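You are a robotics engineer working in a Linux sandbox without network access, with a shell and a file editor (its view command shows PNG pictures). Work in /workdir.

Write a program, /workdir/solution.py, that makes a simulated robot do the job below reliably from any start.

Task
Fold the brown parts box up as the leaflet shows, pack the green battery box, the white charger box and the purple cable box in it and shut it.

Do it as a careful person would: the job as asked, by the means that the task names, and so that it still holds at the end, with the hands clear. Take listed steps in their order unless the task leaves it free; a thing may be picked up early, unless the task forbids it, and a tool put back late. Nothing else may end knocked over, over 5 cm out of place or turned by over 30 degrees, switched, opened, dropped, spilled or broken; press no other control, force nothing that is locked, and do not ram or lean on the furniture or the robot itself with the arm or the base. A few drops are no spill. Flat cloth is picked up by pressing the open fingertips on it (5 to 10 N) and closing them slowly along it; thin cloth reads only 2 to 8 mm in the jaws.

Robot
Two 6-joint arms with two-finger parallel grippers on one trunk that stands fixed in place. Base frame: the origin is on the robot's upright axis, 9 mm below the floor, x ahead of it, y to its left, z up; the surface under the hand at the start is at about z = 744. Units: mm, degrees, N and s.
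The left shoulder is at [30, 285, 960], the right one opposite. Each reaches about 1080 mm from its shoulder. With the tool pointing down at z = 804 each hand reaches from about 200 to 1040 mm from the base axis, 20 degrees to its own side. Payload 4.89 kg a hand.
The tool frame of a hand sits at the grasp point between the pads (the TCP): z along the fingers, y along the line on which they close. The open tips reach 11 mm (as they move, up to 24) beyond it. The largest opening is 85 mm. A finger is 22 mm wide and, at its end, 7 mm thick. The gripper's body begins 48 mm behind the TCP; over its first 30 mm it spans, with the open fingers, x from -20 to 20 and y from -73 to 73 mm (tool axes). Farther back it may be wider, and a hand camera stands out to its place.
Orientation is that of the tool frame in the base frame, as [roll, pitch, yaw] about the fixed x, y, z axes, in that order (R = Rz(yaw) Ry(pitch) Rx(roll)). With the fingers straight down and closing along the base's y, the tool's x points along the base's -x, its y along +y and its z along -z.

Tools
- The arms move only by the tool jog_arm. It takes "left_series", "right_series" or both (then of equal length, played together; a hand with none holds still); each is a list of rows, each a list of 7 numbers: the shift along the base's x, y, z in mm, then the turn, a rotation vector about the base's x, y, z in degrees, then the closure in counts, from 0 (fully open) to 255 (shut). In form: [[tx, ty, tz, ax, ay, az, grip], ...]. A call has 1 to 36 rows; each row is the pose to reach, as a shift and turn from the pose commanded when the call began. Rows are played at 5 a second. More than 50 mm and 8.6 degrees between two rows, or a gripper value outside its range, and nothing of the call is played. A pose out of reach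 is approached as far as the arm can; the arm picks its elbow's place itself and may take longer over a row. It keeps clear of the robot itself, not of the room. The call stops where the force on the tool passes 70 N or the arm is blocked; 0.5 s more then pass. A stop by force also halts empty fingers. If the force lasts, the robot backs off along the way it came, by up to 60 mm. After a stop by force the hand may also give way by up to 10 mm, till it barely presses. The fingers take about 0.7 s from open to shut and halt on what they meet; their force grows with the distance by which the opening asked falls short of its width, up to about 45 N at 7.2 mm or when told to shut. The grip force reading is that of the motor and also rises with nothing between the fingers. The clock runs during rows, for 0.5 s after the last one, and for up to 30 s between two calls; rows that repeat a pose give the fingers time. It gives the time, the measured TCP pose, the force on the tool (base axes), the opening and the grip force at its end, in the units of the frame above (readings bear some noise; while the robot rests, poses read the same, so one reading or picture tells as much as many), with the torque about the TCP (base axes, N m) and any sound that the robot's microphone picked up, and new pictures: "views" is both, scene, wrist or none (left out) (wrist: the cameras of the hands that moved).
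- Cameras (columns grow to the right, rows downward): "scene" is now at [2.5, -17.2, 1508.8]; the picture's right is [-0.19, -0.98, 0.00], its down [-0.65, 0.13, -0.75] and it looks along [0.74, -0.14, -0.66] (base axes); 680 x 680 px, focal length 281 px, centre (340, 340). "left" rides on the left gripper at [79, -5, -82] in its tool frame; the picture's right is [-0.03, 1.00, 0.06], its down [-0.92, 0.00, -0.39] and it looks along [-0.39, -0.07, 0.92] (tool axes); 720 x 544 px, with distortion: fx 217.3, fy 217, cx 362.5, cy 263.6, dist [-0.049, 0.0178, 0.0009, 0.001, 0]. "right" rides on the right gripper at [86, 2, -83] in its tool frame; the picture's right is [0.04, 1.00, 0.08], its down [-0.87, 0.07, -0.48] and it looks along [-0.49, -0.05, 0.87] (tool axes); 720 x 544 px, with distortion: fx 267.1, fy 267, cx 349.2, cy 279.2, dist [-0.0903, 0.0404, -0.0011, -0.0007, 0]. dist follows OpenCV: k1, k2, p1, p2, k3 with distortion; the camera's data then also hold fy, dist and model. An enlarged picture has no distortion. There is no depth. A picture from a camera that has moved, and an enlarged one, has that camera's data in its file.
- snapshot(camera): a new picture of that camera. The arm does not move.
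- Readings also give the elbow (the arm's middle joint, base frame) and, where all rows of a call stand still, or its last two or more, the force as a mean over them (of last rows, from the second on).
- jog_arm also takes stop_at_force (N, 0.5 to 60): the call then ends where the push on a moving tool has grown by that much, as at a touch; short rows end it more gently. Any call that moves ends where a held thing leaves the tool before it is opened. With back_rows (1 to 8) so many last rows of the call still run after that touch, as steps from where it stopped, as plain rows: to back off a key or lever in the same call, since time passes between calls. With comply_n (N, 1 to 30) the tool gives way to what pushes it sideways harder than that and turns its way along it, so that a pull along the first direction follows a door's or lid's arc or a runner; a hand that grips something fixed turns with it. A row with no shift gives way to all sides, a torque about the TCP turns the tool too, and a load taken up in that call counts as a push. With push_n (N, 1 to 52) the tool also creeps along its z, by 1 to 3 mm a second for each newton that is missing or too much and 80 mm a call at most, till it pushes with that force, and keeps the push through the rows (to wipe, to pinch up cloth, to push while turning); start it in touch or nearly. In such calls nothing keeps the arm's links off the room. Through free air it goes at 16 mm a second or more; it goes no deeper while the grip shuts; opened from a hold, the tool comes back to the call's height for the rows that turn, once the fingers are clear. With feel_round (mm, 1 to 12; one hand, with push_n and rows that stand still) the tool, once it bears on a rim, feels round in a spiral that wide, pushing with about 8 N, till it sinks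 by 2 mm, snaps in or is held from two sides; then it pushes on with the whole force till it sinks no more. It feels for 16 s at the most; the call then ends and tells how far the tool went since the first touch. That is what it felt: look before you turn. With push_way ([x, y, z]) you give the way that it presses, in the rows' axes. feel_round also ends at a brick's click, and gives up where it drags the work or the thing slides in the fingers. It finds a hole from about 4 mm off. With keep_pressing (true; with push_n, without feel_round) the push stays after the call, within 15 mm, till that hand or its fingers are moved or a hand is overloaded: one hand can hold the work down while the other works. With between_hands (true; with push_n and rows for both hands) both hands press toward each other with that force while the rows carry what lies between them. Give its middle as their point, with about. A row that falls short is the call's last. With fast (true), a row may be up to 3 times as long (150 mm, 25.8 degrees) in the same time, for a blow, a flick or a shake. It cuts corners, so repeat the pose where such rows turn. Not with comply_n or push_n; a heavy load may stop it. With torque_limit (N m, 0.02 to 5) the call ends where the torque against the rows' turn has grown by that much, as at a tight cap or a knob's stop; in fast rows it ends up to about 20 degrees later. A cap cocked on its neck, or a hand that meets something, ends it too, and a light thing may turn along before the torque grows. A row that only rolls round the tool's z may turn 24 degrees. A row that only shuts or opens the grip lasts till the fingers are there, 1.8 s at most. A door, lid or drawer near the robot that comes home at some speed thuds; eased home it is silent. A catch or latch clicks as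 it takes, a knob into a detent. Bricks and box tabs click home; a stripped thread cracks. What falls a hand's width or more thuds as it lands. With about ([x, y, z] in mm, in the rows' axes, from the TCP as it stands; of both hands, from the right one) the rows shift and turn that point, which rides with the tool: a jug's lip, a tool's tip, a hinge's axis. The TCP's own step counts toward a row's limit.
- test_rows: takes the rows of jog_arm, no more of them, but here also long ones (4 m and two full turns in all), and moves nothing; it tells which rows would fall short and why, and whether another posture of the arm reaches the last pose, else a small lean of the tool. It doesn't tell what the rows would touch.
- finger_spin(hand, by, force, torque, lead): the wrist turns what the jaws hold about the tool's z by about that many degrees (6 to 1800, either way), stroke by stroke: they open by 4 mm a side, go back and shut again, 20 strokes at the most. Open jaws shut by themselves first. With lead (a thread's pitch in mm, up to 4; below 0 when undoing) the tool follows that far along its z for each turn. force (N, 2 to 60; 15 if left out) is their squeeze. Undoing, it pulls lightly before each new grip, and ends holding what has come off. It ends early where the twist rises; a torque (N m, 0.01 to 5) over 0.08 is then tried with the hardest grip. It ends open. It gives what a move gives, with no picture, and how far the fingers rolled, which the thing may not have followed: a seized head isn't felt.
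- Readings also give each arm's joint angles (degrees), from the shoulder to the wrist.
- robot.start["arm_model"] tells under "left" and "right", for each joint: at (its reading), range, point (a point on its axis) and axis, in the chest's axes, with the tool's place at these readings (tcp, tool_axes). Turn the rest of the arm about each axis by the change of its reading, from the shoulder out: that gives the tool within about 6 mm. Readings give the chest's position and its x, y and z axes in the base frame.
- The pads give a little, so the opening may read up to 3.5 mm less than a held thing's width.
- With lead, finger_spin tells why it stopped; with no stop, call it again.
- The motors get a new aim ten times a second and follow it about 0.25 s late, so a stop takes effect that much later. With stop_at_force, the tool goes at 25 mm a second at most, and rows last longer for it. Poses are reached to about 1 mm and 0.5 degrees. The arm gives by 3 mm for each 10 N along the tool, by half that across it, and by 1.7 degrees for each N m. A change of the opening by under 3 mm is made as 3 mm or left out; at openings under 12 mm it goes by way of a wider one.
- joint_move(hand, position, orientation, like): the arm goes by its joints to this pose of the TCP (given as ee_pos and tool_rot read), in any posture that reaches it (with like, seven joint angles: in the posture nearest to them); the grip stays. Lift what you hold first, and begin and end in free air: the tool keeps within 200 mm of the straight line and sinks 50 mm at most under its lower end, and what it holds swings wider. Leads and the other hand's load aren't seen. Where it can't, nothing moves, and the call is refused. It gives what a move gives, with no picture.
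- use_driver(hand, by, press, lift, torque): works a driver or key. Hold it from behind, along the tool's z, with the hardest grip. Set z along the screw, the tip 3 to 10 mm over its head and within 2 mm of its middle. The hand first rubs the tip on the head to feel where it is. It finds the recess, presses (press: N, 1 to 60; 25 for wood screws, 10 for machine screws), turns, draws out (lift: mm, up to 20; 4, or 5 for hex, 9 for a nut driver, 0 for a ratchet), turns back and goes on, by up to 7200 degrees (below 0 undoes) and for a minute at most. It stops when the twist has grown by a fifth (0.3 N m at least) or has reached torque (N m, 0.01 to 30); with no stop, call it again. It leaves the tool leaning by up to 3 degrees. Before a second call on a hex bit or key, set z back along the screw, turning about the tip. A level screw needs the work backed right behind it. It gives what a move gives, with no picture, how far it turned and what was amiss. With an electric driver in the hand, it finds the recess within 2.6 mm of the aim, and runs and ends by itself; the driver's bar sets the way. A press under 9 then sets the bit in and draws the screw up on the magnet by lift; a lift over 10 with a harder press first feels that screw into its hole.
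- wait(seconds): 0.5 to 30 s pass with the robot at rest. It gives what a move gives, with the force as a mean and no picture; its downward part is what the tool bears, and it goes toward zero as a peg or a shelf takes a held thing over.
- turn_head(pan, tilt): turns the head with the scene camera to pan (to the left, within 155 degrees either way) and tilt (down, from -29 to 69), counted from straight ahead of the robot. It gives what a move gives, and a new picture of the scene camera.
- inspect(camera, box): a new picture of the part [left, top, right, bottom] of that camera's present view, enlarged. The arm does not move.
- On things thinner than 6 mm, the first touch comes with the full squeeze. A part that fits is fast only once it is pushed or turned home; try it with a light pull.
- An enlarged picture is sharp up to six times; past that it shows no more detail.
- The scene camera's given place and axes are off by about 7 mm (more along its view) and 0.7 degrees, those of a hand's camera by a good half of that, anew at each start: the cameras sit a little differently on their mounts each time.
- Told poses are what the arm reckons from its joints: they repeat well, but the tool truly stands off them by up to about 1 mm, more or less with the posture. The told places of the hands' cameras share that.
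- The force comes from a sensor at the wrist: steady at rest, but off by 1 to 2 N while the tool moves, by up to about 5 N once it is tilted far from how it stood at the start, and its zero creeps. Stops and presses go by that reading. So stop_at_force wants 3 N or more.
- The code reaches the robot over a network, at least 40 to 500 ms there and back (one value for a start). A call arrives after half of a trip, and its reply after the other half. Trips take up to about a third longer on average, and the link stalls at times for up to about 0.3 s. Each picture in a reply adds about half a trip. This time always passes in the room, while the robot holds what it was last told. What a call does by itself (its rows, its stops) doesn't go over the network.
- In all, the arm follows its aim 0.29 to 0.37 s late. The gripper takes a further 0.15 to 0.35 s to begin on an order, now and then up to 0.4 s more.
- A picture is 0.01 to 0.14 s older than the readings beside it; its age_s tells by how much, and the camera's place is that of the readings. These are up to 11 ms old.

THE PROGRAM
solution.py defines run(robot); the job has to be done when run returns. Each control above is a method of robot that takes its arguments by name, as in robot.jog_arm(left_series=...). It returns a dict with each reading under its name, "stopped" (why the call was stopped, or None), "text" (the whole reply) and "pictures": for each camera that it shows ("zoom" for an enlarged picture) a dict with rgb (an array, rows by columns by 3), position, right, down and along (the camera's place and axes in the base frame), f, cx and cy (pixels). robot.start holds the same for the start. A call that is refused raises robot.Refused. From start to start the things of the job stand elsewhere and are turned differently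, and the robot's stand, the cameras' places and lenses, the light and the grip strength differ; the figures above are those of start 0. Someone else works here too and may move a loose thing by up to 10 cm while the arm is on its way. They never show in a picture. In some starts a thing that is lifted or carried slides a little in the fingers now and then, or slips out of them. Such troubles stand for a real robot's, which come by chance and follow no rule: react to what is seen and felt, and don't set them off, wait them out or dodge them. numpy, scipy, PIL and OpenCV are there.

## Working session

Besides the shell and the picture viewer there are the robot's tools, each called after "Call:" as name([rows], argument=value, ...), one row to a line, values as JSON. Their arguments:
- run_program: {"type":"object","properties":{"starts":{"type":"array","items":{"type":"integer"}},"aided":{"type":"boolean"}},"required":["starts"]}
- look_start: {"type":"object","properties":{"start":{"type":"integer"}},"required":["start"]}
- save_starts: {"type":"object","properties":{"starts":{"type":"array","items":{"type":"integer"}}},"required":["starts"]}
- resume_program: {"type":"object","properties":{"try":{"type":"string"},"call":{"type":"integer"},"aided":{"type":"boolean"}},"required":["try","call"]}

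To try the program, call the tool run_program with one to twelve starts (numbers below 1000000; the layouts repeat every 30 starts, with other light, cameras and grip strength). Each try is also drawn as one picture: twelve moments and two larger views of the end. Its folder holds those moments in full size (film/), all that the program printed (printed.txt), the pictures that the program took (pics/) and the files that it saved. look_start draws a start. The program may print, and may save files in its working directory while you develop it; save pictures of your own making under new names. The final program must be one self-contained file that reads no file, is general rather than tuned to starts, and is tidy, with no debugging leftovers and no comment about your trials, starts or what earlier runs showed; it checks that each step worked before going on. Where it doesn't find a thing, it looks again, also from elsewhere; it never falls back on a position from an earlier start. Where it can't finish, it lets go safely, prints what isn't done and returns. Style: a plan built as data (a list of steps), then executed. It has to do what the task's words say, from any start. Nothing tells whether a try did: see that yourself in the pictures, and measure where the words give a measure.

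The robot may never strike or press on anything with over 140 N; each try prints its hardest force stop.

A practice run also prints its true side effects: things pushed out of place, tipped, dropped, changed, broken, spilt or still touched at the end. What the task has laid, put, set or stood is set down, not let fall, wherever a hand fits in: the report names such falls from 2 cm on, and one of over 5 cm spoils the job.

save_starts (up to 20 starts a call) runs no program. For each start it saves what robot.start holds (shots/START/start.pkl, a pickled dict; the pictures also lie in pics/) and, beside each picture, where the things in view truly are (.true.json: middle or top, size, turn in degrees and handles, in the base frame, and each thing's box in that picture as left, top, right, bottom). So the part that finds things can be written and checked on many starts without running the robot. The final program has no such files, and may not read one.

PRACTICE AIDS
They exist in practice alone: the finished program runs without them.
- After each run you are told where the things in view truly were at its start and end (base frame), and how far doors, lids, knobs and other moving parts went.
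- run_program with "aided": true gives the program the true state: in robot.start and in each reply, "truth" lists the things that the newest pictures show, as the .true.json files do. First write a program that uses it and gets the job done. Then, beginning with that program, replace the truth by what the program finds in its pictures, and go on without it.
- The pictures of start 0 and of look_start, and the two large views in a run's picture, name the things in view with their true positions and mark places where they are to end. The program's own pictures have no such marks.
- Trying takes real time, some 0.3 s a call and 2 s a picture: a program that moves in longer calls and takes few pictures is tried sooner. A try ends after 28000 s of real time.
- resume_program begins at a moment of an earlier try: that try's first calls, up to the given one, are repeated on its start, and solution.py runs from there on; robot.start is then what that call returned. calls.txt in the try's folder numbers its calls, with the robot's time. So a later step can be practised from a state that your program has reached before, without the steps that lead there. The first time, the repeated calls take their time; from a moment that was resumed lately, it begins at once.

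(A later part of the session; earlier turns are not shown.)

```bash
cd /workdir; cat dev/src/44_folding.py
```

```text
# ---------------------------------------------------------------- folding

FOLDING_DEPTH = 55.0
PACKING_DEPTH = 126.0
WORK_ZONE = ((200, -235), (200, 375), (-205, 375), (-205, -235))
DRAG_POINTS = {FRONT: (-110, -50), BACK: (200, 110)}

# Fingertip place and lean of the poses in which the folding takes each arm farthest out.
OUTERMOST = {
    FRONT: [((-122, -20, 5), (0, -30)), ((130, -174, -8), (38, -30)), ((0, -150, 45), (0, -52)),
            ((100, -270, 200), (0, -15)), ((0, 195, 5), (10, -30)), ((-70, -90, 200), (0, -10))],
    BACK: [((-180, 247, 170), (0, 50)), ((120, 112, -12), (70, 0)), ((155, 225, -25), (38, 25)),
           ((104, 312, -15), (42, 15)), ((-70, 300, 200), (0, 52, LIDWARD)), ((-175, 50, 70), (0, 28))],
}

# Edges of the shut fingers, from the fingertips, in the tool's axes.
FINGER_POINTS = np.array([(sx * x, sy * y, -back) for x, y, first in ((11, 7, 0), (7.5, 12, 7))
                          for back in np.arange(first, 45, 0.5) for sx in (-1, 1) for sy in (-1, 1)])

Hold = namedtuple("Hold", "role x y lean force")


def stages_between(first, last, step):
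    spin = wrap(last.bearing - first.bearing)
    return [first.changed(shift=(last.origin - first.origin) * share, spin=spin * share)
            for share in np.linspace(0, 1, int(first.apart(last) / step) + 2)]


def pressing(carton, x, y, lean):
    """Pose with the shut fingertips on a point of the card that lies on the bench."""
    axes = carton.leaning(*lean)
    return tip_pose(carton.point(x, y, CARD + tip_extent(axes, Z)), axes)


def pushing(carton, name, x, y, axes, bite):
    """Pose in which the shut fingers bear on a panel's outside at its edge point (x, y)."""
    placed = carton.placing(name)[0]
    out, normal, up = placed @ PANELS[name].outward, placed[:, 2], -axes[:, 2]
    if up @ normal > 0:
        along, above = unit([up @ out, up @ normal])
        out, normal = along * out + above * normal, along * normal - above * out
    return tip_pose(carton.on(name, x, y) - bite * out - normal * (CARD / 2 + tip_extent(axes, normal)), axes)


def bearing_on(carton, name, x, y, axes):
    """Pose with the fingertips behind a panel's point (x, y) and the fingers touching the panel."""
    placed = carton.placing(name)[0]
    points = FINGER_POINTS @ axes.T @ placed
    under = within(points + (x, y, 0), PANELS[name].outline) > 0
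    return tip_pose(carton.on(name, x, y) - placed[:, 2] * (CARD / 2 + points[under, 2].max()), axes)


def keyed(keys, value):
    """The other columns of a table where its first one has this value."""
    table = np.array(keys, float)
    return [np.interp(value, table[:, 0], column) for column in table[:, 1:].T]


def fold_path(carton, name, keys):
    """Poses, by angle, that bend a panel's crease; a key is (angle, x, y, lean near, lean lidward)."""
    path, touched = {}, "inner wall" if name == "wall top" else name
    for angle in spaced(0, keys[-1][0], 5):
        x, y, *lean = keyed(keys, angle)
        bent = carton.changed({"floor": 0, "back wall": 0, "lid": 0, name: angle})
        path[angle] = bearing_on(bent, touched, x, y, carton.leaning(*lean))
    return path


class Folder(Packer):
    """Folds the carton at the bench's edge, where the fingers get under what hangs over it."""

    def choose_spot(self):
        """Picks a place along the edge that leaves the arms room and needs little clearing and dragging."""
        room, c = self.room, self.carton

        def leeway(spot):
            return min(room.free(spot.marks()[0]).min(), *(
                self.margin(self.hand(role), [tip_pose(spot.point(*tip), spot.leaning(*lean)) for tip, lean in poses])
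                for role, poses in OUTERMOST.items()))

        def worth(spot):
            return min(leeway(spot), 35) - c.apart(spot) / 30 - 5 * len(self.lying_in(self.work_area(spot)))

        bearing = atan2(room.inward[1], room.inward[0]) - 90 * c.handed
        self.spot = max((Carton(room.point(FOLDING_DEPTH, along), bearing, c.handed)
                         for along in np.arange(room.ends[0] + 200, room.ends[1] - 200, 15)), key=worth)
        if leeway(self.spot) < -15:
            raise Trouble("there is no place at the bench's edge that both hands can work at")

    def work_area(self, spot):
        """The cells that the blank sweeps on its way to a spot, and those that the hands need there."""
        swept = covered(stage.outline(name) for stage in stages_between(self.carton, spot, 40) for name in PANELS)
        return (distance_from(swept) < 12) | covered([np.array([spot.point(x, y, 0) for x, y in WORK_ZONE])])

    def lying_in(self, cells):
        return [name for name, item in self.items.items() if (covered([item_corners(item)[:4]]) & cells).any()]

    def make_room(self):
        """Sets the boxes aside that lie where the blank and the hands have to go."""
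        self.search(*USUAL_SIZES)
        for _ in range(8):
            area = self.work_area(self.spot)
            names = self.lying_in(area)
            if not names:
                return
            self.set_aside(max(names, key=lambda name: len(self.grasps(name, self.items[name]))), area)
            self.park(FRONT, BACK)
            self.look()
        raise Trouble("the boxes still lie in the way")

    def riding(self, role, stages):
        """Poses in which a fingertip rides on the blank, with the bench under it and room for the arm."""
        def leeway(poses):
            ends = poses[0], poses[-1]
            return min(10, self.margin(self.hand(role), [*ends, shifted(ends[0], Z * HOVER)]),
                       *(self.room.inside(tip_of(pose)) - 8 for pose in ends))

        return max(([pressing(stage, x, y, (near, 15 * np.sign(y))) for stage in stages]
                    for y in DRAG_POINTS[role] for x in (30, 0, -40, -80) for near in (15, 35)), key=leeway)

    def drag(self):
        """Slides the flat blank to its spot with a fingertip of each hand."""
        for _ in range(8):
            before = self.carton
            if before.apart(self.spot) < 8:
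                return
            paths = {self.hand(role): self.riding(role, stages_between(before, self.spot, 8)) for role in DRAG_POINTS}
            for hand, path in paths.items():
                self.travel(hand, shifted(path[0], Z * HOVER))
            self.look()
            if before.apart(self.carton) > 15:
                self.make_room()
                continue
            sunk = {hand: self.press(hand, path[0], 7) for hand, path in paths.items()}
            self.rig.play({hand: [shifted(pose, sunk[hand]) for pose in [*path, path[-1]]]
                           + [shifted(path[-1], Z * up) for up in (8, HOVER)] for hand, path in paths.items()})
            self.carton = self.spot.changed(shift=0.06 * (before.origin - self.spot.origin))
            self.look()
        raise Trouble("the blank does not come to the bench's edge")

    def press(self, hand, pose, force):
        self.travel(hand, shifted(pose, Z * 12))
        return self.bear_down(hand, pose, force)

    def bear_down(self, hand, pose, force):
        """Presses on the card from just above it; gives how far the aim then lies from the pose."""
        zero = self.rig.force(hand)[2]
        self.rig.move(hand, [shifted(pose, -Z * force / 3)], 6)
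        for _ in range(5):
            lack = force - (self.rig.force(hand)[2] - zero)
            if abs(lack) < 0.25 * force:
                return self.rig.aim[hand].at - pose.at
            self.rig.move(hand, [shifted(self.rig.aim[hand], -Z * np.clip(lack / 2.5, -6, 6))], 6)
        raise Trouble("the hand does not come to bear on the card")

    def gently(self, hand, poses, step, limit=25):
        if self.rig.move(hand, poses, step, stop_at_force=limit):
            raise Trouble("the card jams")

    def close_in(self, role, x, y, lean):
        """Brings a hand over a point of the carton and looks again, in case it was moved meanwhile."""
        c = self.carton
        self.travel(self.hand(role), tip_pose(c.point(x, y, c.height() + 45), c.leaning(*lean)))
        self.look()

    def hold(self, hold):
        """Has one hand keep the card down, or none; a hand that is free waits aside."""
        if hold != self.held:
            if self.held:
                self.rise(self.hand(self.held.role), 40)
            self.held = None
            self.park(*(role for role in (FRONT, BACK) if not hold or role != hold.role))
        if hold != self.held:
            self.close_in(*hold[:4])
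            self.press(self.hand(hold.role), pressing(self.carton, *hold[1:4]), hold.force)
            self.held = hold

    def break_far_side(self, to):
        """Levers the blank up against the held far side, which then stands off the bench by a finger's edge."""
        c, hand = self.carton, self.hand(BACK)
        under = pushing(c, "near side", 153.3, 45, c.leaning(36, 15), 14)
        entry = [shifted(under, c.way(25, 0, -6)), shifted(under, -Z * 6)]
        arc = [shifted(under, c.way(cos(angle) - 1, 0, sin(angle)) * 254.2) for angle in spaced(0, to, 3)]
        self.travel(hand, entry[0])
        self.rig.move(hand, [*entry, *arc, arc[-1], arc[-1], *arc[::-1], *entry[::-1]], 15)
        self.hold(None)
        c.angles["far side"] = 15

    def sweep(self, name, x, y, lean, first, to):
        """Pushes a side over by its edge."""
        c, hand = self.carton, self.hand(BACK)
        axes, out = c.leaning(*lean), c.way(np.sign(x), 0, 0)
        path = {}
        for angle in spaced(first, to, 6):
            pose = pushing(c.changed({name: angle}), name, x, y, axes, 11)
            too_low = self.room.top + 2 + tip_extent(axes, Z) - tip_of(pose)[2]
            path[angle] = shifted(pose, Z * max(0, too_low) * (x < 0))
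        self.travel(hand, shifted(path[first], out * 18))
        self.bend(hand, name, path, out * 6)

    def bend(self, hand, name, path, away):
        """Follows a path of poses by angle, lets the card spring back, and draws the hand away."""
        poses, kept = list(path.values()), set_after(max(path))
        self.gently(hand, poses + poses[-1:] * 2, 10)
        back = [pose for angle, pose in path.items() if angle > kept - 10][::-2]
        self.rig.move(hand, [*back, shifted(back[-1], away)], 16)
        self.carton.angles[name] = kept

    def fold_ear(self, role, name, lean, to):
        c, hand = self.carton, self.hand(role)
        axes, (x, y) = c.leaning(*lean), np.sign(PANELS[name].crease[:2]) * (119, 117)
        path = {}
        for angle in spaced(-20, to, 8):
            bent = c.changed({name: angle})
            normal = bent.placing(name)[0][:, 2]
            stand = CARD / 2 + tip_extent(axes, normal) + 33 * max(0, -axes[:, 2] @ normal)
            path[angle] = tip_pose(bent.on(name, x, y) - normal * stand, axes)
        self.travel(hand, path[-20])
        self.bend(hand, name, path, Z)

    def lift(self, role, name, keys, away):
        """Folds a panel up by its end that hangs over the bench's edge."""
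        c, hand = self.carton, self.hand(role)
        path = fold_path(c, name, keys)
        self.travel(hand, shifted(path[0], c.way(26, 0, -5)))
        self.rig.move(hand, [shifted(path[0], -Z * 5)], 12)
        self.bend(hand, name, path, c.way(*away))

    def lift_back_wall(self, keys):
        """The hand lies nearly level under the lid, and comes upright before it leaves."""
        self.lift(BACK, "back wall", keys, (30, 0, 0))
        self.rig.move(self.hand(BACK), [tip_pose(self.carton.point(170, 110, 30), self.carton.leaning(25, 20))], 15)
        self.carton.angles["back wall"] = 31

    def pinch_side(self, name):
        """The back hand's jaws hold a side upright."""
        c, hand, x = self.carton, self.hand(BACK), PANELS[name].crease[0]
        pose = tip_pose(c.point(x, 30, 32), c.leaning(0, 25, LIDWARD))
        self.travel(hand, shifted(pose, c.way(np.sign(x) * 6, 0, 0))._replace(opening=46))
        self.rig.move(hand, [pose] * 6)

    def unpinch(self, hand, opening=46):
        self.grip(hand, opening)
        self.rise(hand, HOVER)

    def roll_front_wall(self):
        """One pad keeps the front wall up while the other rolls the inner wall down over the ears."""
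        def jaws(angle, lean, depth, opening=39):
            wall = c.changed({"front wall": angle})
            touch = wall.on("front wall", 0, depth - 131.7) - wall.placing("front wall")[0][:, 2] * CARD / 2
            return tip_pose(touch + c.way(0, cos(lean), sin(lean)) * opening / 2, c.leaning(0, -lean), opening)

        self.close_in(BACK, -101, 30, (0, 25, LIDWARD))
        c, hand, self.rig.clicks = self.carton, self.hand(FRONT), 0
        self.pinch_side("far side")
        self.travel(hand, shifted(jaws(45, 52, 6), c.way(0, -45, 0)))
        self.gently(hand, [jaws(angle, 52, 6) for angle in spaced(45, 84, 4)] + [
            jaws(*key) for key in ((84, 45, 6), (85, 38, 7), (86, 30, 8), (87, 22, 8), (88, 15, 8))], 6)
        self.unpinch(self.hand(BACK))
        self.pinch_side("near side")
        self.gently(hand, [jaws(*key) for key in ((89, 5, 10), (90, 0, 16), (90, 0, 26))], 4)
        for opening, depth in ((30, 33), (21, 38), (13, 40)):
            self.rig.move(hand, [jaws(90, 0, depth, opening)], 3)
        self.rig.move(hand, [jaws(90, 0, 40, 6.5)._replace(opening=0)] * 4, 3)
        self.grip(hand, 0)
        self.unpinch(hand, 26)
        self.unpinch(self.hand(BACK))
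        c.angles.update({name: 90 for name in PANELS if "front" in name or "side" in name})
        c.angles.update({"wall top": 80, "inner wall": 96})

    def seat_tabs(self):
        """Presses the top of the front wall down till both tabs have clicked into the floor."""
        c, hand = self.carton, self.hand(FRONT)
        for x in (0, 45, -45):
            over = tip_pose(c.point(x, -76.5, 64), c.leaning(0, 0))
            self.travel(hand, shifted(over, -Z * 52)._replace(opening=36))
            self.grip(hand, 0)
            self.unpinch(hand, 36)
            self.grip(hand, 0)
            self.rig.move(hand, [over, shifted(over, -Z * 19)], 3, stop_at_force=22)
            self.rise(hand, HOVER)
            if self.rig.clicks >= 2:
                c.angles.update({"wall top": 89, "inner wall": 91})
                return
        raise Trouble("the tabs did not click")

    def fold_far_wing(self, keys, hold):
        """A finger waits under the raised lid's far wing, and the lid is pressed down onto the bench."""
        def poses():
            return {angle: pose for angle, pose in fold_path(self.carton, "far wing", keys).items()
                    if tip_of(pose)[2] - tip_extent(pose.axes, Z) > self.room.top + 3}

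        c, hand, holder = self.carton, self.hand(BACK), self.hand(hold.role)
        angle, first = min(poses().items())
        self.travel(hand, shifted(first, c.way(-50, 0, 30)))
        self.rig.move(hand, [shifted(first, c.way(-10, 0, 25)), first])
        axes = c.leaning(*hold.lean)
        arc = [tip_pose(c.changed({"floor": 0, "back wall": raised, "lid": 0}).on("lid", hold.x, hold.y)
                        + Z * (CARD / 2 + tip_extent(axes, Z)), axes) for raised in spaced(60, 3, 3)]
        self.travel(holder, arc[0])
        self.rig.move(holder, arc)
        self.bear_down(holder, pressing(c, *hold[1:4]), hold.force)
        self.held = hold
        c.angles.update({"floor": 27, "back wall": 27, "lid": 0, "far wing": angle})
        self.look()
        self.bend(hand, "far wing", poses(), c.way(-10, 10, 10))

    def rock_back(self):
        """Takes the near wing, sets the carton back on its floor and draws it clear of the bench's edge."""
        self.look("floor")
        c, hand = self.carton, self.hand(BACK)
        pose = tip_pose(c.point(97.5, 225, 22), c.leaning(0, 35, LIDWARD))
        pivot, axis = c.point(0, 79.5, 0), cross(c.way(*LIDWARD), Z)
        path = [Pose(pivot + turn(axis, angle) @ (pose.at - pivot), turn(axis, angle) @ pose.axes, 0)
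                for angle in spaced(max(0, c.angles["back wall"] - c.angles["floor"]), c.angles["back wall"] + 11, 4)]
        inward = self.room.inward * (PACKING_DEPTH - self.room.local(c.origin)[0])
        self.travel(hand, path[0]._replace(opening=46))
        self.grip(hand, 0)
        self.rig.move(hand, [*path, shifted(path[-1], inward)], 15)
        self.unpinch(hand)
        self.carton = c.changed({"floor": 0, "back wall": c.angles["back wall"] + 4}, inward)
        self.park(BACK)
        self.look("back wall")
        if self.room.inside(self.carton.marks()[0]).min() < 8:
            raise Trouble("the carton still stands at the bench's edge")

    def shut(self):
        """Swings the lid over against a finger stop, then bends the flap in and lowers it behind the front wall."""
        def behind_lid(swing):
            wall, lean, y = keyed([(10, 10, 52, 262), (40, 40, 52, 258), (82, 75, 58, 240), (117, 89, 60, 205),
                                   (146, 89, 60, 200)], swing)
            bent = c.changed({"back wall": wall, "lid": swing - wall})
            return bearing_on(bent, "lid", 0, y, c.leaning(0, lean, LIDWARD))

        def round_corner(swing, flap, opening=48, lever=24):
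            """One fingertip lies on the lid and the other on the flap."""
            bent = c.changed({"back wall": 89, "lid": swing - 89, "flap": flap})
            back = np.sqrt(opening ** 2 - (lever * sin(flap)) ** 2) - lever * cos(flap)
            on_flap, on_lid = bent.on("flap", 0, 283.7 + lever), bent.on("lid", 0, 283.7 - back)
            _, along, up = (on_lid - on_flap) @ c.axes
            axes = c.leaning(0, -atan2(up, along))
            return tip_pose((on_flap + on_lid - axes[:, 2] * CARD) / 2, axes, opening)

        self.close_in(FRONT, 0, -100, (0, -28, FRONTWARD))
        c, front, back = self.carton, self.hand(FRONT), self.hand(BACK)
        stop = bearing_on(c, "front wall", 0, -118, c.leaning(0, -28, FRONTWARD))
        stop = tip_pose(tip_of(stop), stop.axes, 70)
        self.travel(front, shifted(stop, c.way(0, -15, 0)))
        self.rig.move(front, [stop], 5)
        swings = spaced(min(20, c.angles["back wall"] - 10), 146, 5)
        self.travel(back, shifted(behind_lid(swings[0]), c.way(0, 50, 0)))
        self.rig.move(back, [behind_lid(swing) for swing in swings if swing < 95])
        self.gently(back, [behind_lid(swing) for swing in swings if swing >= 95], 15, 15)
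        c.angles.update({"back wall": 89, "lid": 57})
        self.rig.move(front, [shifted(stop, c.way(0, -70, 20))])
        self.travel(front, round_corner(138, 45))
        self.rig.move(front, [round_corner(swing, 45) for swing in spaced(138, 148, 3)])
        stop = bearing_on(c, "back wall", 0, 120, c.leaning(0, 50, LIDWARD))
        self.rig.move(back, [shifted(behind_lid(146), c.way(0, 15, 10)), shifted(stop, c.way(0, 15, 35)),
                             shifted(stop, c.way(0, 10, 0)), stop], 15)
        tuck = [(0, 148, 45), (10, 155, 105), (17, 167.5, 105), (28, 171, -20), (35, 180.5, -20)]
        self.gently(front, [round_corner(*keyed(tuck, row)) for row in range(38)], 10, 15)
        self.rise(front, 120)
        self.rig.move(back, [shifted(stop, c.way(0, 40, 40))])
        self.carton = c.changed({"back wall": 88, "lid": 93, "flap": 87, "near wing": 90, "far wing": 92},
                                c.way(0, -6, 0))

    def let_go(self):
        """Puts back what is carried, and takes both hands out of the work and up."""
        if self.rig.carrying:
            self.put_back()
        for hand in sorted(HANDS, key=lambda hand: bool(self.held) and hand == self.hand(self.held.role)):
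            if 0.7 < self.rig.opening(hand) < 20:
                self.grip(hand, 30)
            tip = tip_of(self.rig.aim[hand])
            if self.room and self.room.inside(tip) < 0 and tip[2] < self.room.top + 45:
                self.rig.move(hand, [shifted(self.rig.aim[hand], -self.room.inward * 35)], 12)
            self.rise(hand, 80)
        self.held = None
```

```bash
cd /workdir; cat dev/src/10_base.py dev/src/20_carton.py
```

```text
"""Fold a one-piece mailer box from its flat blank, pack three small boxes in it and shut it.

Lengths are in mm, angles in degrees and forces in N.
"""
from collections import namedtuple

import cv2
import numpy as np
from scipy import ndimage, optimize
from scipy.spatial.transform import Rotation

X, Y, Z = np.eye(3)
HANDS = ("left", "right")


class Trouble(Exception):
    """A step did not work."""


# ---------------------------------------------------------------- geometry

def vec(*parts):
    return np.array(parts, float)


def norm(v):
    return float(np.linalg.norm(v))


def unit(v):
    return np.asarray(v, float) / max(norm(v), 1e-9)


def sin(angle):
    return np.sin(np.radians(angle))


def cos(angle):
    return np.cos(np.radians(angle))


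def tan(angle):
    return np.tan(np.radians(angle))


def atan2(y, x):
    return np.degrees(np.arctan2(y, x))


def acos(c):
    return np.degrees(np.arccos(np.clip(c, -1, 1)))


def wrap(angle, period=360):
    return (angle + period / 2) % period - period / 2


def cross(a, b):
    return vec(a[1] * b[2] - a[2] * b[1], a[2] * b[0] - a[0] * b[2], a[0] * b[1] - a[1] * b[0])


def turn(axis, angle):
    return cv2.Rodrigues(unit(axis) * np.radians(angle))[0]


def turn_between(a, b):
    """Rotation vector that takes the axes a to the axes b."""
    return Rotation.from_matrix(b @ a.T).as_rotvec(degrees=True)


def heading(angle):
    return vec(cos(angle), sin(angle), 0)


def tool_axes(pointing, camera_side):
    """Axes of a tool whose fingers point one way, with its camera toward the other."""
    z = unit(pointing)
    x = unit(camera_side - z * (camera_side @ z))
    return np.column_stack([x, cross(z, x), z])


def spaced(first, last, step):
    return np.linspace(first, last, int(np.ceil(abs(last - first) / step)) + 1)


def within(points, outline):
    """How far plane points lie inside a convex outline."""
    edges = np.roll(outline, -1, axis=0) - outline
    normals = np.column_stack([edges[:, 1], -edges[:, 0]]) / np.hypot(edges[:, 0], edges[:, 1])[:, None]
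    normals *= np.sign(np.sum(normals * (outline.mean(0) - outline)[:, :2], axis=1))[:, None]
    return (points[..., :2] @ normals.T - np.sum(normals * outline[:, :2], axis=1)).min(-1)


# ---------------------------------------------------------------- arms

Pose = namedtuple("Pose", "at axes opening")

PAD_HALF_WIDTH = 11.0
FINGER_THICKNESS = 7.0
FULL_OPENING = 85.0


def tip_length(opening):
    """How far the fingertips reach beyond the TCP; they swing on links of 57.5 mm."""
    return np.sqrt(57.5 ** 2 - (opening / 2 - 5.7) ** 2) - 33.2


def tip_pose(tip, axes, opening=0.0):
    return Pose(tip - axes[:, 2] * tip_length(opening), axes, opening)


def tip_of(pose):
    return pose.at + pose.axes[:, 2] * tip_length(pose.opening)


def tip_extent(axes, way):
    """How far the shut fingertips stand out from their middle in that direction."""
    return PAD_HALF_WIDTH * abs(axes[:, 0] @ way) + FINGER_THICKNESS * abs(axes[:, 1] @ way)


def shifted(pose, by):
    return pose._replace(at=pose.at + by)


def hand_balls(pose):
    """Balls (x, y, z, radius) that cover the gripper and its camera, the fingertips first."""
    half, tip = pose.opening / 2, tip_length(pose.opening)
    fingers = [(half + 4, tip - 9, 12), (half + 5, tip - 25, 12), (half + 7, tip - 41, 13),
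               (0.8 * half + 18, tip - 59, 19), (0.45 * half + 36, -58, 22), (35, -76, 27)]
    balls = np.array([(0, s * y, z, r) for y, z, r in fingers for s in (1, -1)] + [
        (0, 0, -76, 28), (0, 0, -118, 42), (-40, 0, -101, 21), (0, 0, -160, 42), (0, 0, -200, 44),
        (82, 0, -97, 23)])
    return np.column_stack([balls[:, :3] @ pose.axes.T + pose.at, balls[:, 3]])


class Arm:
    """Closed-form kinematics of one arm; the right arm is solved as the left one's mirror image."""

    def __init__(self, hand, start):
        model = start["arm_model"][hand]
        self.mirror = vec(1, 1 if hand == "left" else -1, 1)
        points = np.array(model["point"]) * self.mirror
        tcp = np.array(model["tcp"]) * self.mirror
        across = unit(model["axis"][1]) * self.mirror
        flat = lambda v: norm(v - across * (v @ across))
        self.shoulder = points[0] + np.array(start["chest position"]) * self.mirror
        self.base = self.shoulder * self.mirror
        self.upper, self.fore = flat(points[3] - points[1]), flat(points[4] - points[3])
        self.offset = abs((points[5] - points[0]) @ across)
        self.knuckle = abs((points[6] - points[5]) @ (unit(model["axis"][5]) * self.mirror))
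        self.length = abs((tcp - points[5]) @ (unit(model["axis"][6]) * self.mirror))
        self.limits = np.delete(np.array(model["range"]), 2, axis=0)

    def wrist(self, at, pointing):
        """Wrist point, heading, sideways axis and knuckle direction, all mirrored."""
        centre = (at - self.length * pointing) * self.mirror
        out = centre - self.shoulder
        bearing = atan2(out[1], out[0]) + 90 - acos(self.offset / max(norm(out[:2]), self.offset))
        side = heading(bearing + 90)
        return centre, bearing, side, unit(cross(pointing * self.mirror, side))

    def solve(self, pose):
        """Joint angles, spare reach, and the arm's skeleton from the elbow to the wrist."""
        x, z = pose.axes[:, 0] * self.mirror, pose.axes[:, 2] * self.mirror
        centre, bearing, side, knuckle = self.wrist(pose.at, pose.axes[:, 2])
        ahead = heading(bearing)
        root = centre - self.knuckle * knuckle
        out, up = (root - self.shoulder) @ ahead, root[2] - self.shoulder[2]
        span = np.hypot(out, up)
        elbow = acos((span ** 2 - self.upper ** 2 - self.fore ** 2) / (2 * self.upper * self.fore))
        lift = atan2(out, up) - atan2(self.fore * sin(elbow), self.upper + self.fore * cos(elbow))
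        joints = vec(-bearing, lift, elbow, lift + elbow + atan2(knuckle[2], knuckle @ ahead),
                     acos(-z @ side), atan2(x @ cross(z, knuckle), -x @ knuckle))
        bend = self.shoulder + self.upper * (ahead * sin(lift) + Z * cos(lift))
        skeleton = np.array([bend, root + side * self.offset, root, centre]) * self.mirror
        return joints, self.upper + self.fore - span, skeleton

    def balls(self, pose):
        """Balls that cover the hand and the arm."""
        bend, end, root, centre = self.solve(pose)[2]
        inward = root - end
        links = [(centre, centre - 25 * pose.axes[:, 2], 46, 2), (centre + 0.2 * (centre - root), root, 46, 4),
                 (root, end - 0.15 * inward, 47, 4), (end, bend, 48, 8), (bend, bend + 1.25 * inward, 70, 4),
                 (bend + inward, self.base + inward, 62, 7)]
        return np.vstack([hand_balls(pose)] + [np.linspace([*a, r], [*b, r], n) for a, b, r, n in links])

    def slack(self, pose):
        """Distance from the nearest limit of the arm or from the trunk; below zero the pose is out of reach."""
        joints, spare, skeleton = self.solve(pose)
        ends = np.delete(np.minimum(joints - self.limits[:, 0], self.limits[:, 1] - joints), 2)
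        trunk = np.maximum(skeleton[1:, 0] - 240, skeleton[1:, 2] - 890).min()
        return min(spare - 8, 3 * (ends.min() - 5), 3 * (75 - abs(joints[4] - 90)), 6 * (156 - joints[2]), trunk)

    def drawn_in(self, pose):
        """The pose, moved toward the shoulder if it is beyond the stretched arm."""
        while self.solve(pose)[1] < 9:
            pose = shifted(pose, 3 * unit((self.base - pose.at) * (1, 1, 0)))
        return pose

    def spin(self, first, last):
        """How far the tool turns on its way between two poses."""
        swing = acos(first.axes[:, 2] @ last.axes[:, 2])
        roll = self.solve(first)[0][5] - self.solve(last)[0][5]
        return max(np.hypot(swing, roll), norm(turn_between(first.axes, last.axes)))

    def glide(self, first, last, count):
        """Poses on a straight line, with the wrist rolling the way that its joint allows."""
        rolls = self.solve(first)[0][5], self.solve(last)[0][5]
        poses = []
        for share in np.linspace(0, 1, count + 1)[1:]:
            at = first.at + (last.at - first.at) * share
            z = unit(first.axes[:, 2] * (1 - share) + last.axes[:, 2] * share)
            knuckle = self.wrist(at, z)[3]
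            roll = rolls[0] + (rolls[1] - rolls[0]) * share
            x = (cross(z * self.mirror, knuckle) * sin(roll) - knuckle * cos(roll)) * self.mirror
            poses.append(Pose(at, tool_axes(z, x), last.opening))
        return poses


class Slipped(Trouble):
    """What a hand carried has left it."""


class Rig:
    """Moves the hands through absolute poses and keeps the newest readings."""

    def __init__(self, robot):
        self.robot = robot
        self.reply = robot.start
        self.arms = {hand: Arm(hand, robot.start) for hand in HANDS}
        self.aim = {hand: self.pose(hand) for hand in HANDS}
        self.carrying, self.clicks = None, 0

    def note(self, reply):
        self.reply = reply
        self.clicks += str(reply.get("heard")).count("click")

    def pose(self, hand):
        axes = Rotation.from_euler("xyz", self.reply[hand + "_tool_rot"], degrees=True).as_matrix()
        return Pose(vec(*self.reply[hand + "_ee_pos"]), axes, min(self.opening(hand), FULL_OPENING))

    def opening(self, hand):
        return float(self.reply[hand + "_grip_width"])

    def force(self, hand):
        return vec(*self.reply.get(hand + "_mean force", self.reply[hand + "_ft_force"]))

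    def rest(self, seconds=0.5):
        self.note(self.robot.wait(seconds=seconds))

    def rows(self, hand, poses, step):
        """The poses, filled in so that no row is longer than step or turns too far."""
        rows, last = [], self.aim[hand]
        for pose in poses:
            spin = turn_between(last.axes, pose.axes)
            count = int(np.ceil(max(norm(pose.at - last.at) / step, norm(spin) / 8, 1e-3)))
            for share in np.arange(1, count + 1) / count:
                rows.append(Pose(last.at + (pose.at - last.at) * share,
                                 turn(spin, norm(spin) * share) @ last.axes, pose.opening))
            last = pose
        return rows

    def play(self, paths, step=45.0, **options):
        """Runs the hands along their paths; true if a touch that was asked for ended the move."""
        rows = {hand: self.rows(hand, poses, step) for hand, poses in paths.items()}
        count = max(map(len, rows.values()))
        rows = {hand: r + r[-1:] * (count - len(r)) for hand, r in rows.items()}
        for first in range(0, count, 36):
            series = {}
            for hand in rows:
                part, origin = rows[hand][first:first + 36], self.aim[hand]
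                series[hand + "_series"] = [
                    [*(p.at - origin.at).tolist(), *turn_between(origin.axes, p.axes).tolist(),
                     int(round(255 * (1 - p.opening / FULL_OPENING)))] for p in part]
                self.aim[hand] = part[-1]
            self.note(self.robot.jog_arm(**series, **options))
            why = self.reply["stopped"] or ("out of reach" if "out of reach" in self.reply["text"] else "")
            if not why:
                continue
            for hand in rows:
                self.aim[hand] = self.pose(hand)._replace(opening=self.aim[hand].opening)
            if "stop_at_force" in options and "force" in why:
                return True
            if "left the tool" not in why:
                raise Trouble(f"a move of the {' and '.join(rows)} hand fell short: {why}")
            if self.carrying in rows:
                raise Slipped("it slipped out of the fingers")
            done = min(np.argmin([norm(p.at - self.aim[hand].at) for p in r[first:first + 36]])
                       for hand, r in rows.items())
            return self.play({hand: r[first + done:] for hand, r in rows.items()}, step, **options)
        return False

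    def move(self, hand, poses, step=45.0, **options):
        return self.play({hand: poses}, step, **options)

    def settle(self, hand):
        """In free air the aim is where the hand stands, even after a stop has shifted it."""
        pose = self.pose(hand)
        if norm(pose.at - self.aim[hand].at) > 2.5 or norm(turn_between(pose.axes, self.aim[hand].axes)) > 1.5:
            self.rest()
            self.aim[hand] = self.pose(hand)._replace(opening=self.aim[hand].opening)

    def route(self, hand, goal, height):
        """Up until all of the hand is above a height, across, and down to the goal."""
        arm = self.arms[hand]
        up, over = (arm.drawn_in(shifted(pose, Z * max(0, height - (hand_balls(pose) @ (0, 0, 1, -1)).min())))
                    for pose in (self.aim[hand], goal))
        return [up, *arm.glide(up, over, int(max(norm(over.at - up.at) / 44, arm.spin(up, over) / 7)) + 1), goal]


# ---------------------------------------------------------------- the carton

# Carton frame: the origin lies under the middle of the floor panel, x points to the side that is
# nearer to the robot, y to the lid and z up. Outlines are those of the flat blank.
CARD = 1.5
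Panel = namedtuple("Panel", "parent crease outward depth outline")


def both_halves(half):
    return half + [(-x, y) for x, y in reversed(half)]


def carton_panels():
    def panel(parent, crease, outward, outline):
        crease, outward = vec(*crease, CARD / 2), vec(*outward, 0)
        outline = np.array([(x, y, CARD / 2) for x, y in outline])
        return Panel(parent, crease, outward, ((outline - crease) @ outward).max(), outline)

    panels = {
        "floor": panel(None, (0, 79.7), (0, -1), both_halves([(100.9, -79.5), (100.9, 79.5)])),
        "front wall": panel("floor", (0, -79.5), (0, -1), both_halves([(101.8, -79.5), (101.8, -131.7)])),
        "wall top": panel("front wall", (0, -131.7), (0, -1), both_halves([(99.5, -131.7), (99.5, -136.3)])),
        "inner wall": panel("wall top", (0, -136.3), (0, -1), both_halves([(99.2, -136.3), (96.2, -186.2)])),
        "back wall": panel("floor", (0, 79.5), (0, 1), both_halves([(101.8, 79.5), (101.8, 131.6)])),
        "lid": panel("back wall", (0, 131.6), (0, 1), both_halves([(97.5, 131.6), (97.5, 283.7)])),
        "flap": panel("lid", (0, 283.7), (0, 1), both_halves([(94, 283.7), (83, 328)])),
    }
    for name, s in (("near", 1), ("far", -1)):
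        sided = lambda points: [(s * x, y) for x, y in points]
        panels[name + " side"] = panel("floor", (s * 100.9, 0), (s, 0), sided(
            [(100.9, -77.1), (153.3, -77.1), (153.3, 77.1), (100.9, 77.1)]))
        for end, e, tip in (("front", -1, 136.6), ("back", 1, 133.6)):
            panels[f"{name} {end} ear"] = panel(name + " side", (s * 100.9, e * 77.1), (0, e), sided(
                [(103, e * 77.1), (152.3, e * 77.1), (152.3, e * (tip - 19.7)), (142.4, e * tip), (103, e * tip)]))
        panels[name + " wing"] = panel("lid", (s * 97.5, 208), (s, 0), sided(
            [(97.5, 136.3), (107, 138.6), (116, 144.5), (125, 153.5), (134.5, 167.5), (143.3, 185),
             (143.3, 261), (97.5, 279)]))
    return panels


def edge_marks():
    """Pairs of points 1 mm apart along all edges, the panel of each, and the panel hinged there (or -1)."""
    def hinged(panel, a, b):
        return panel.parent and max(abs((end - panel.crease) @ panel.outward) for end in (a, b)) < 0.1

    marks = []
    for owner, (name, panel) in enumerate(PANELS.items()):
        for a, b in zip(panel.outline, np.roll(panel.outline, -1, axis=0)):
            child = [k for k, other in enumerate(PANELS.values()) if other.parent == name and hinged(other, a, b)]
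            count = 0 if hinged(panel, a, b) else int(round(norm(b - a) / 7))
            for point in a + np.outer(np.arange(count) + 0.5, b - a) / max(count, 1):
                marks.append(([point, point + unit(b - a)], owner, (child + [-1])[0]))
    return map(np.array, zip(*marks))


PANELS = carton_panels()
MARKS, MARK_OWNERS, MARK_CREASES = edge_marks()


def set_after(fold):
    """About the angle that a crease keeps once a finger has pushed it so far and let go."""
    return 0.6 * (fold - 20)


class Carton:
    """Where the carton lies and how far each crease is folded; the floor's angle tips it back onto its lid."""

    def __init__(self, origin, bearing, handed):
        self.origin, self.bearing, self.handed = np.array(origin, float), bearing, handed
        self.angles = dict.fromkeys(PANELS, 0.0)

    @property
    def axes(self):
        """Left-handed when the lid lies to the robot's left, so that one plan serves both ways round."""
        return np.column_stack([heading(self.bearing - 90 * self.handed), heading(self.bearing), Z])

    def point(self, *local):
        return self.origin + self.axes @ vec(*local)

    def way(self, *local):
        return self.axes @ vec(*local)

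    def local(self, points):
        return (points - self.origin) @ self.axes

    def leaning(self, near, lidward, camera=(1, 0, 0)):
        """Tool axes with the wrist leaning toward the robot and toward the lid by these angles."""
        return tool_axes(-self.way(tan(near), tan(lidward), 1), self.way(*camera))

    def apart(self, other):
        """About how far the ends of two cartons lie from each other."""
        return norm(other.origin - self.origin) + 3.5 * abs(wrap(other.bearing - self.bearing))

    def changed(self, angles=None, shift=(0, 0, 0), spin=0.0):
        other = Carton(self.origin + shift, self.bearing + spin, self.handed)
        other.angles = {**self.angles, **(angles or {})}
        return other

    def placing(self, name, parent=None):
        """Axes and shift that take a panel from the flat blank to where it is now."""
        panel = PANELS[name]
        axes, shift = parent or (self.placing(panel.parent) if panel.parent else (self.axes, self.origin))
        fold = turn(cross(panel.outward, Z), self.angles[name])
        return axes @ fold, shift + axes @ (panel.crease - fold @ panel.crease)

    def on(self, name, x, y):
        """Where the blank's point (x, y) of that panel is now."""
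        axes, shift = self.placing(name)
        return shift + axes @ vec(x, y, CARD / 2)

    def outline(self, name):
        axes, shift = self.placing(name)
        return PANELS[name].outline @ axes.T + shift

    def marks(self):
        """Where the edge marks are now, and the points 1 mm farther along their edges."""
        placed = {}
        for name, panel in PANELS.items():
            placed[name] = self.placing(name, placed.get(panel.parent))
        axes, shifts = map(np.array, zip(*placed.values()))
        return np.einsum("nij,nkj->kni", axes[MARK_OWNERS], MARKS) + shifts[MARK_OWNERS]

    def height(self):
        return self.marks()[0][:, 2].max() - self.origin[2]

    def hides(self, points, eye):
        """Which points lie behind a panel, seen from the eye."""
        hidden = np.zeros(len(points), bool)
        for name, panel in PANELS.items():
            axes, shift = self.placing(name)
            spots, top = ((p - shift) @ axes - Z * CARD / 2 for p in (points, eye))
            behind = spots[:, 2] * np.sign(top[2]) < -1
            share = spots[behind, 2:] / (spots[behind, 2:] - top[2])
            hidden[behind] |= within(spots[behind] + (top - spots[behind]) * share, panel.outline) > 0.5
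        return hidden
```

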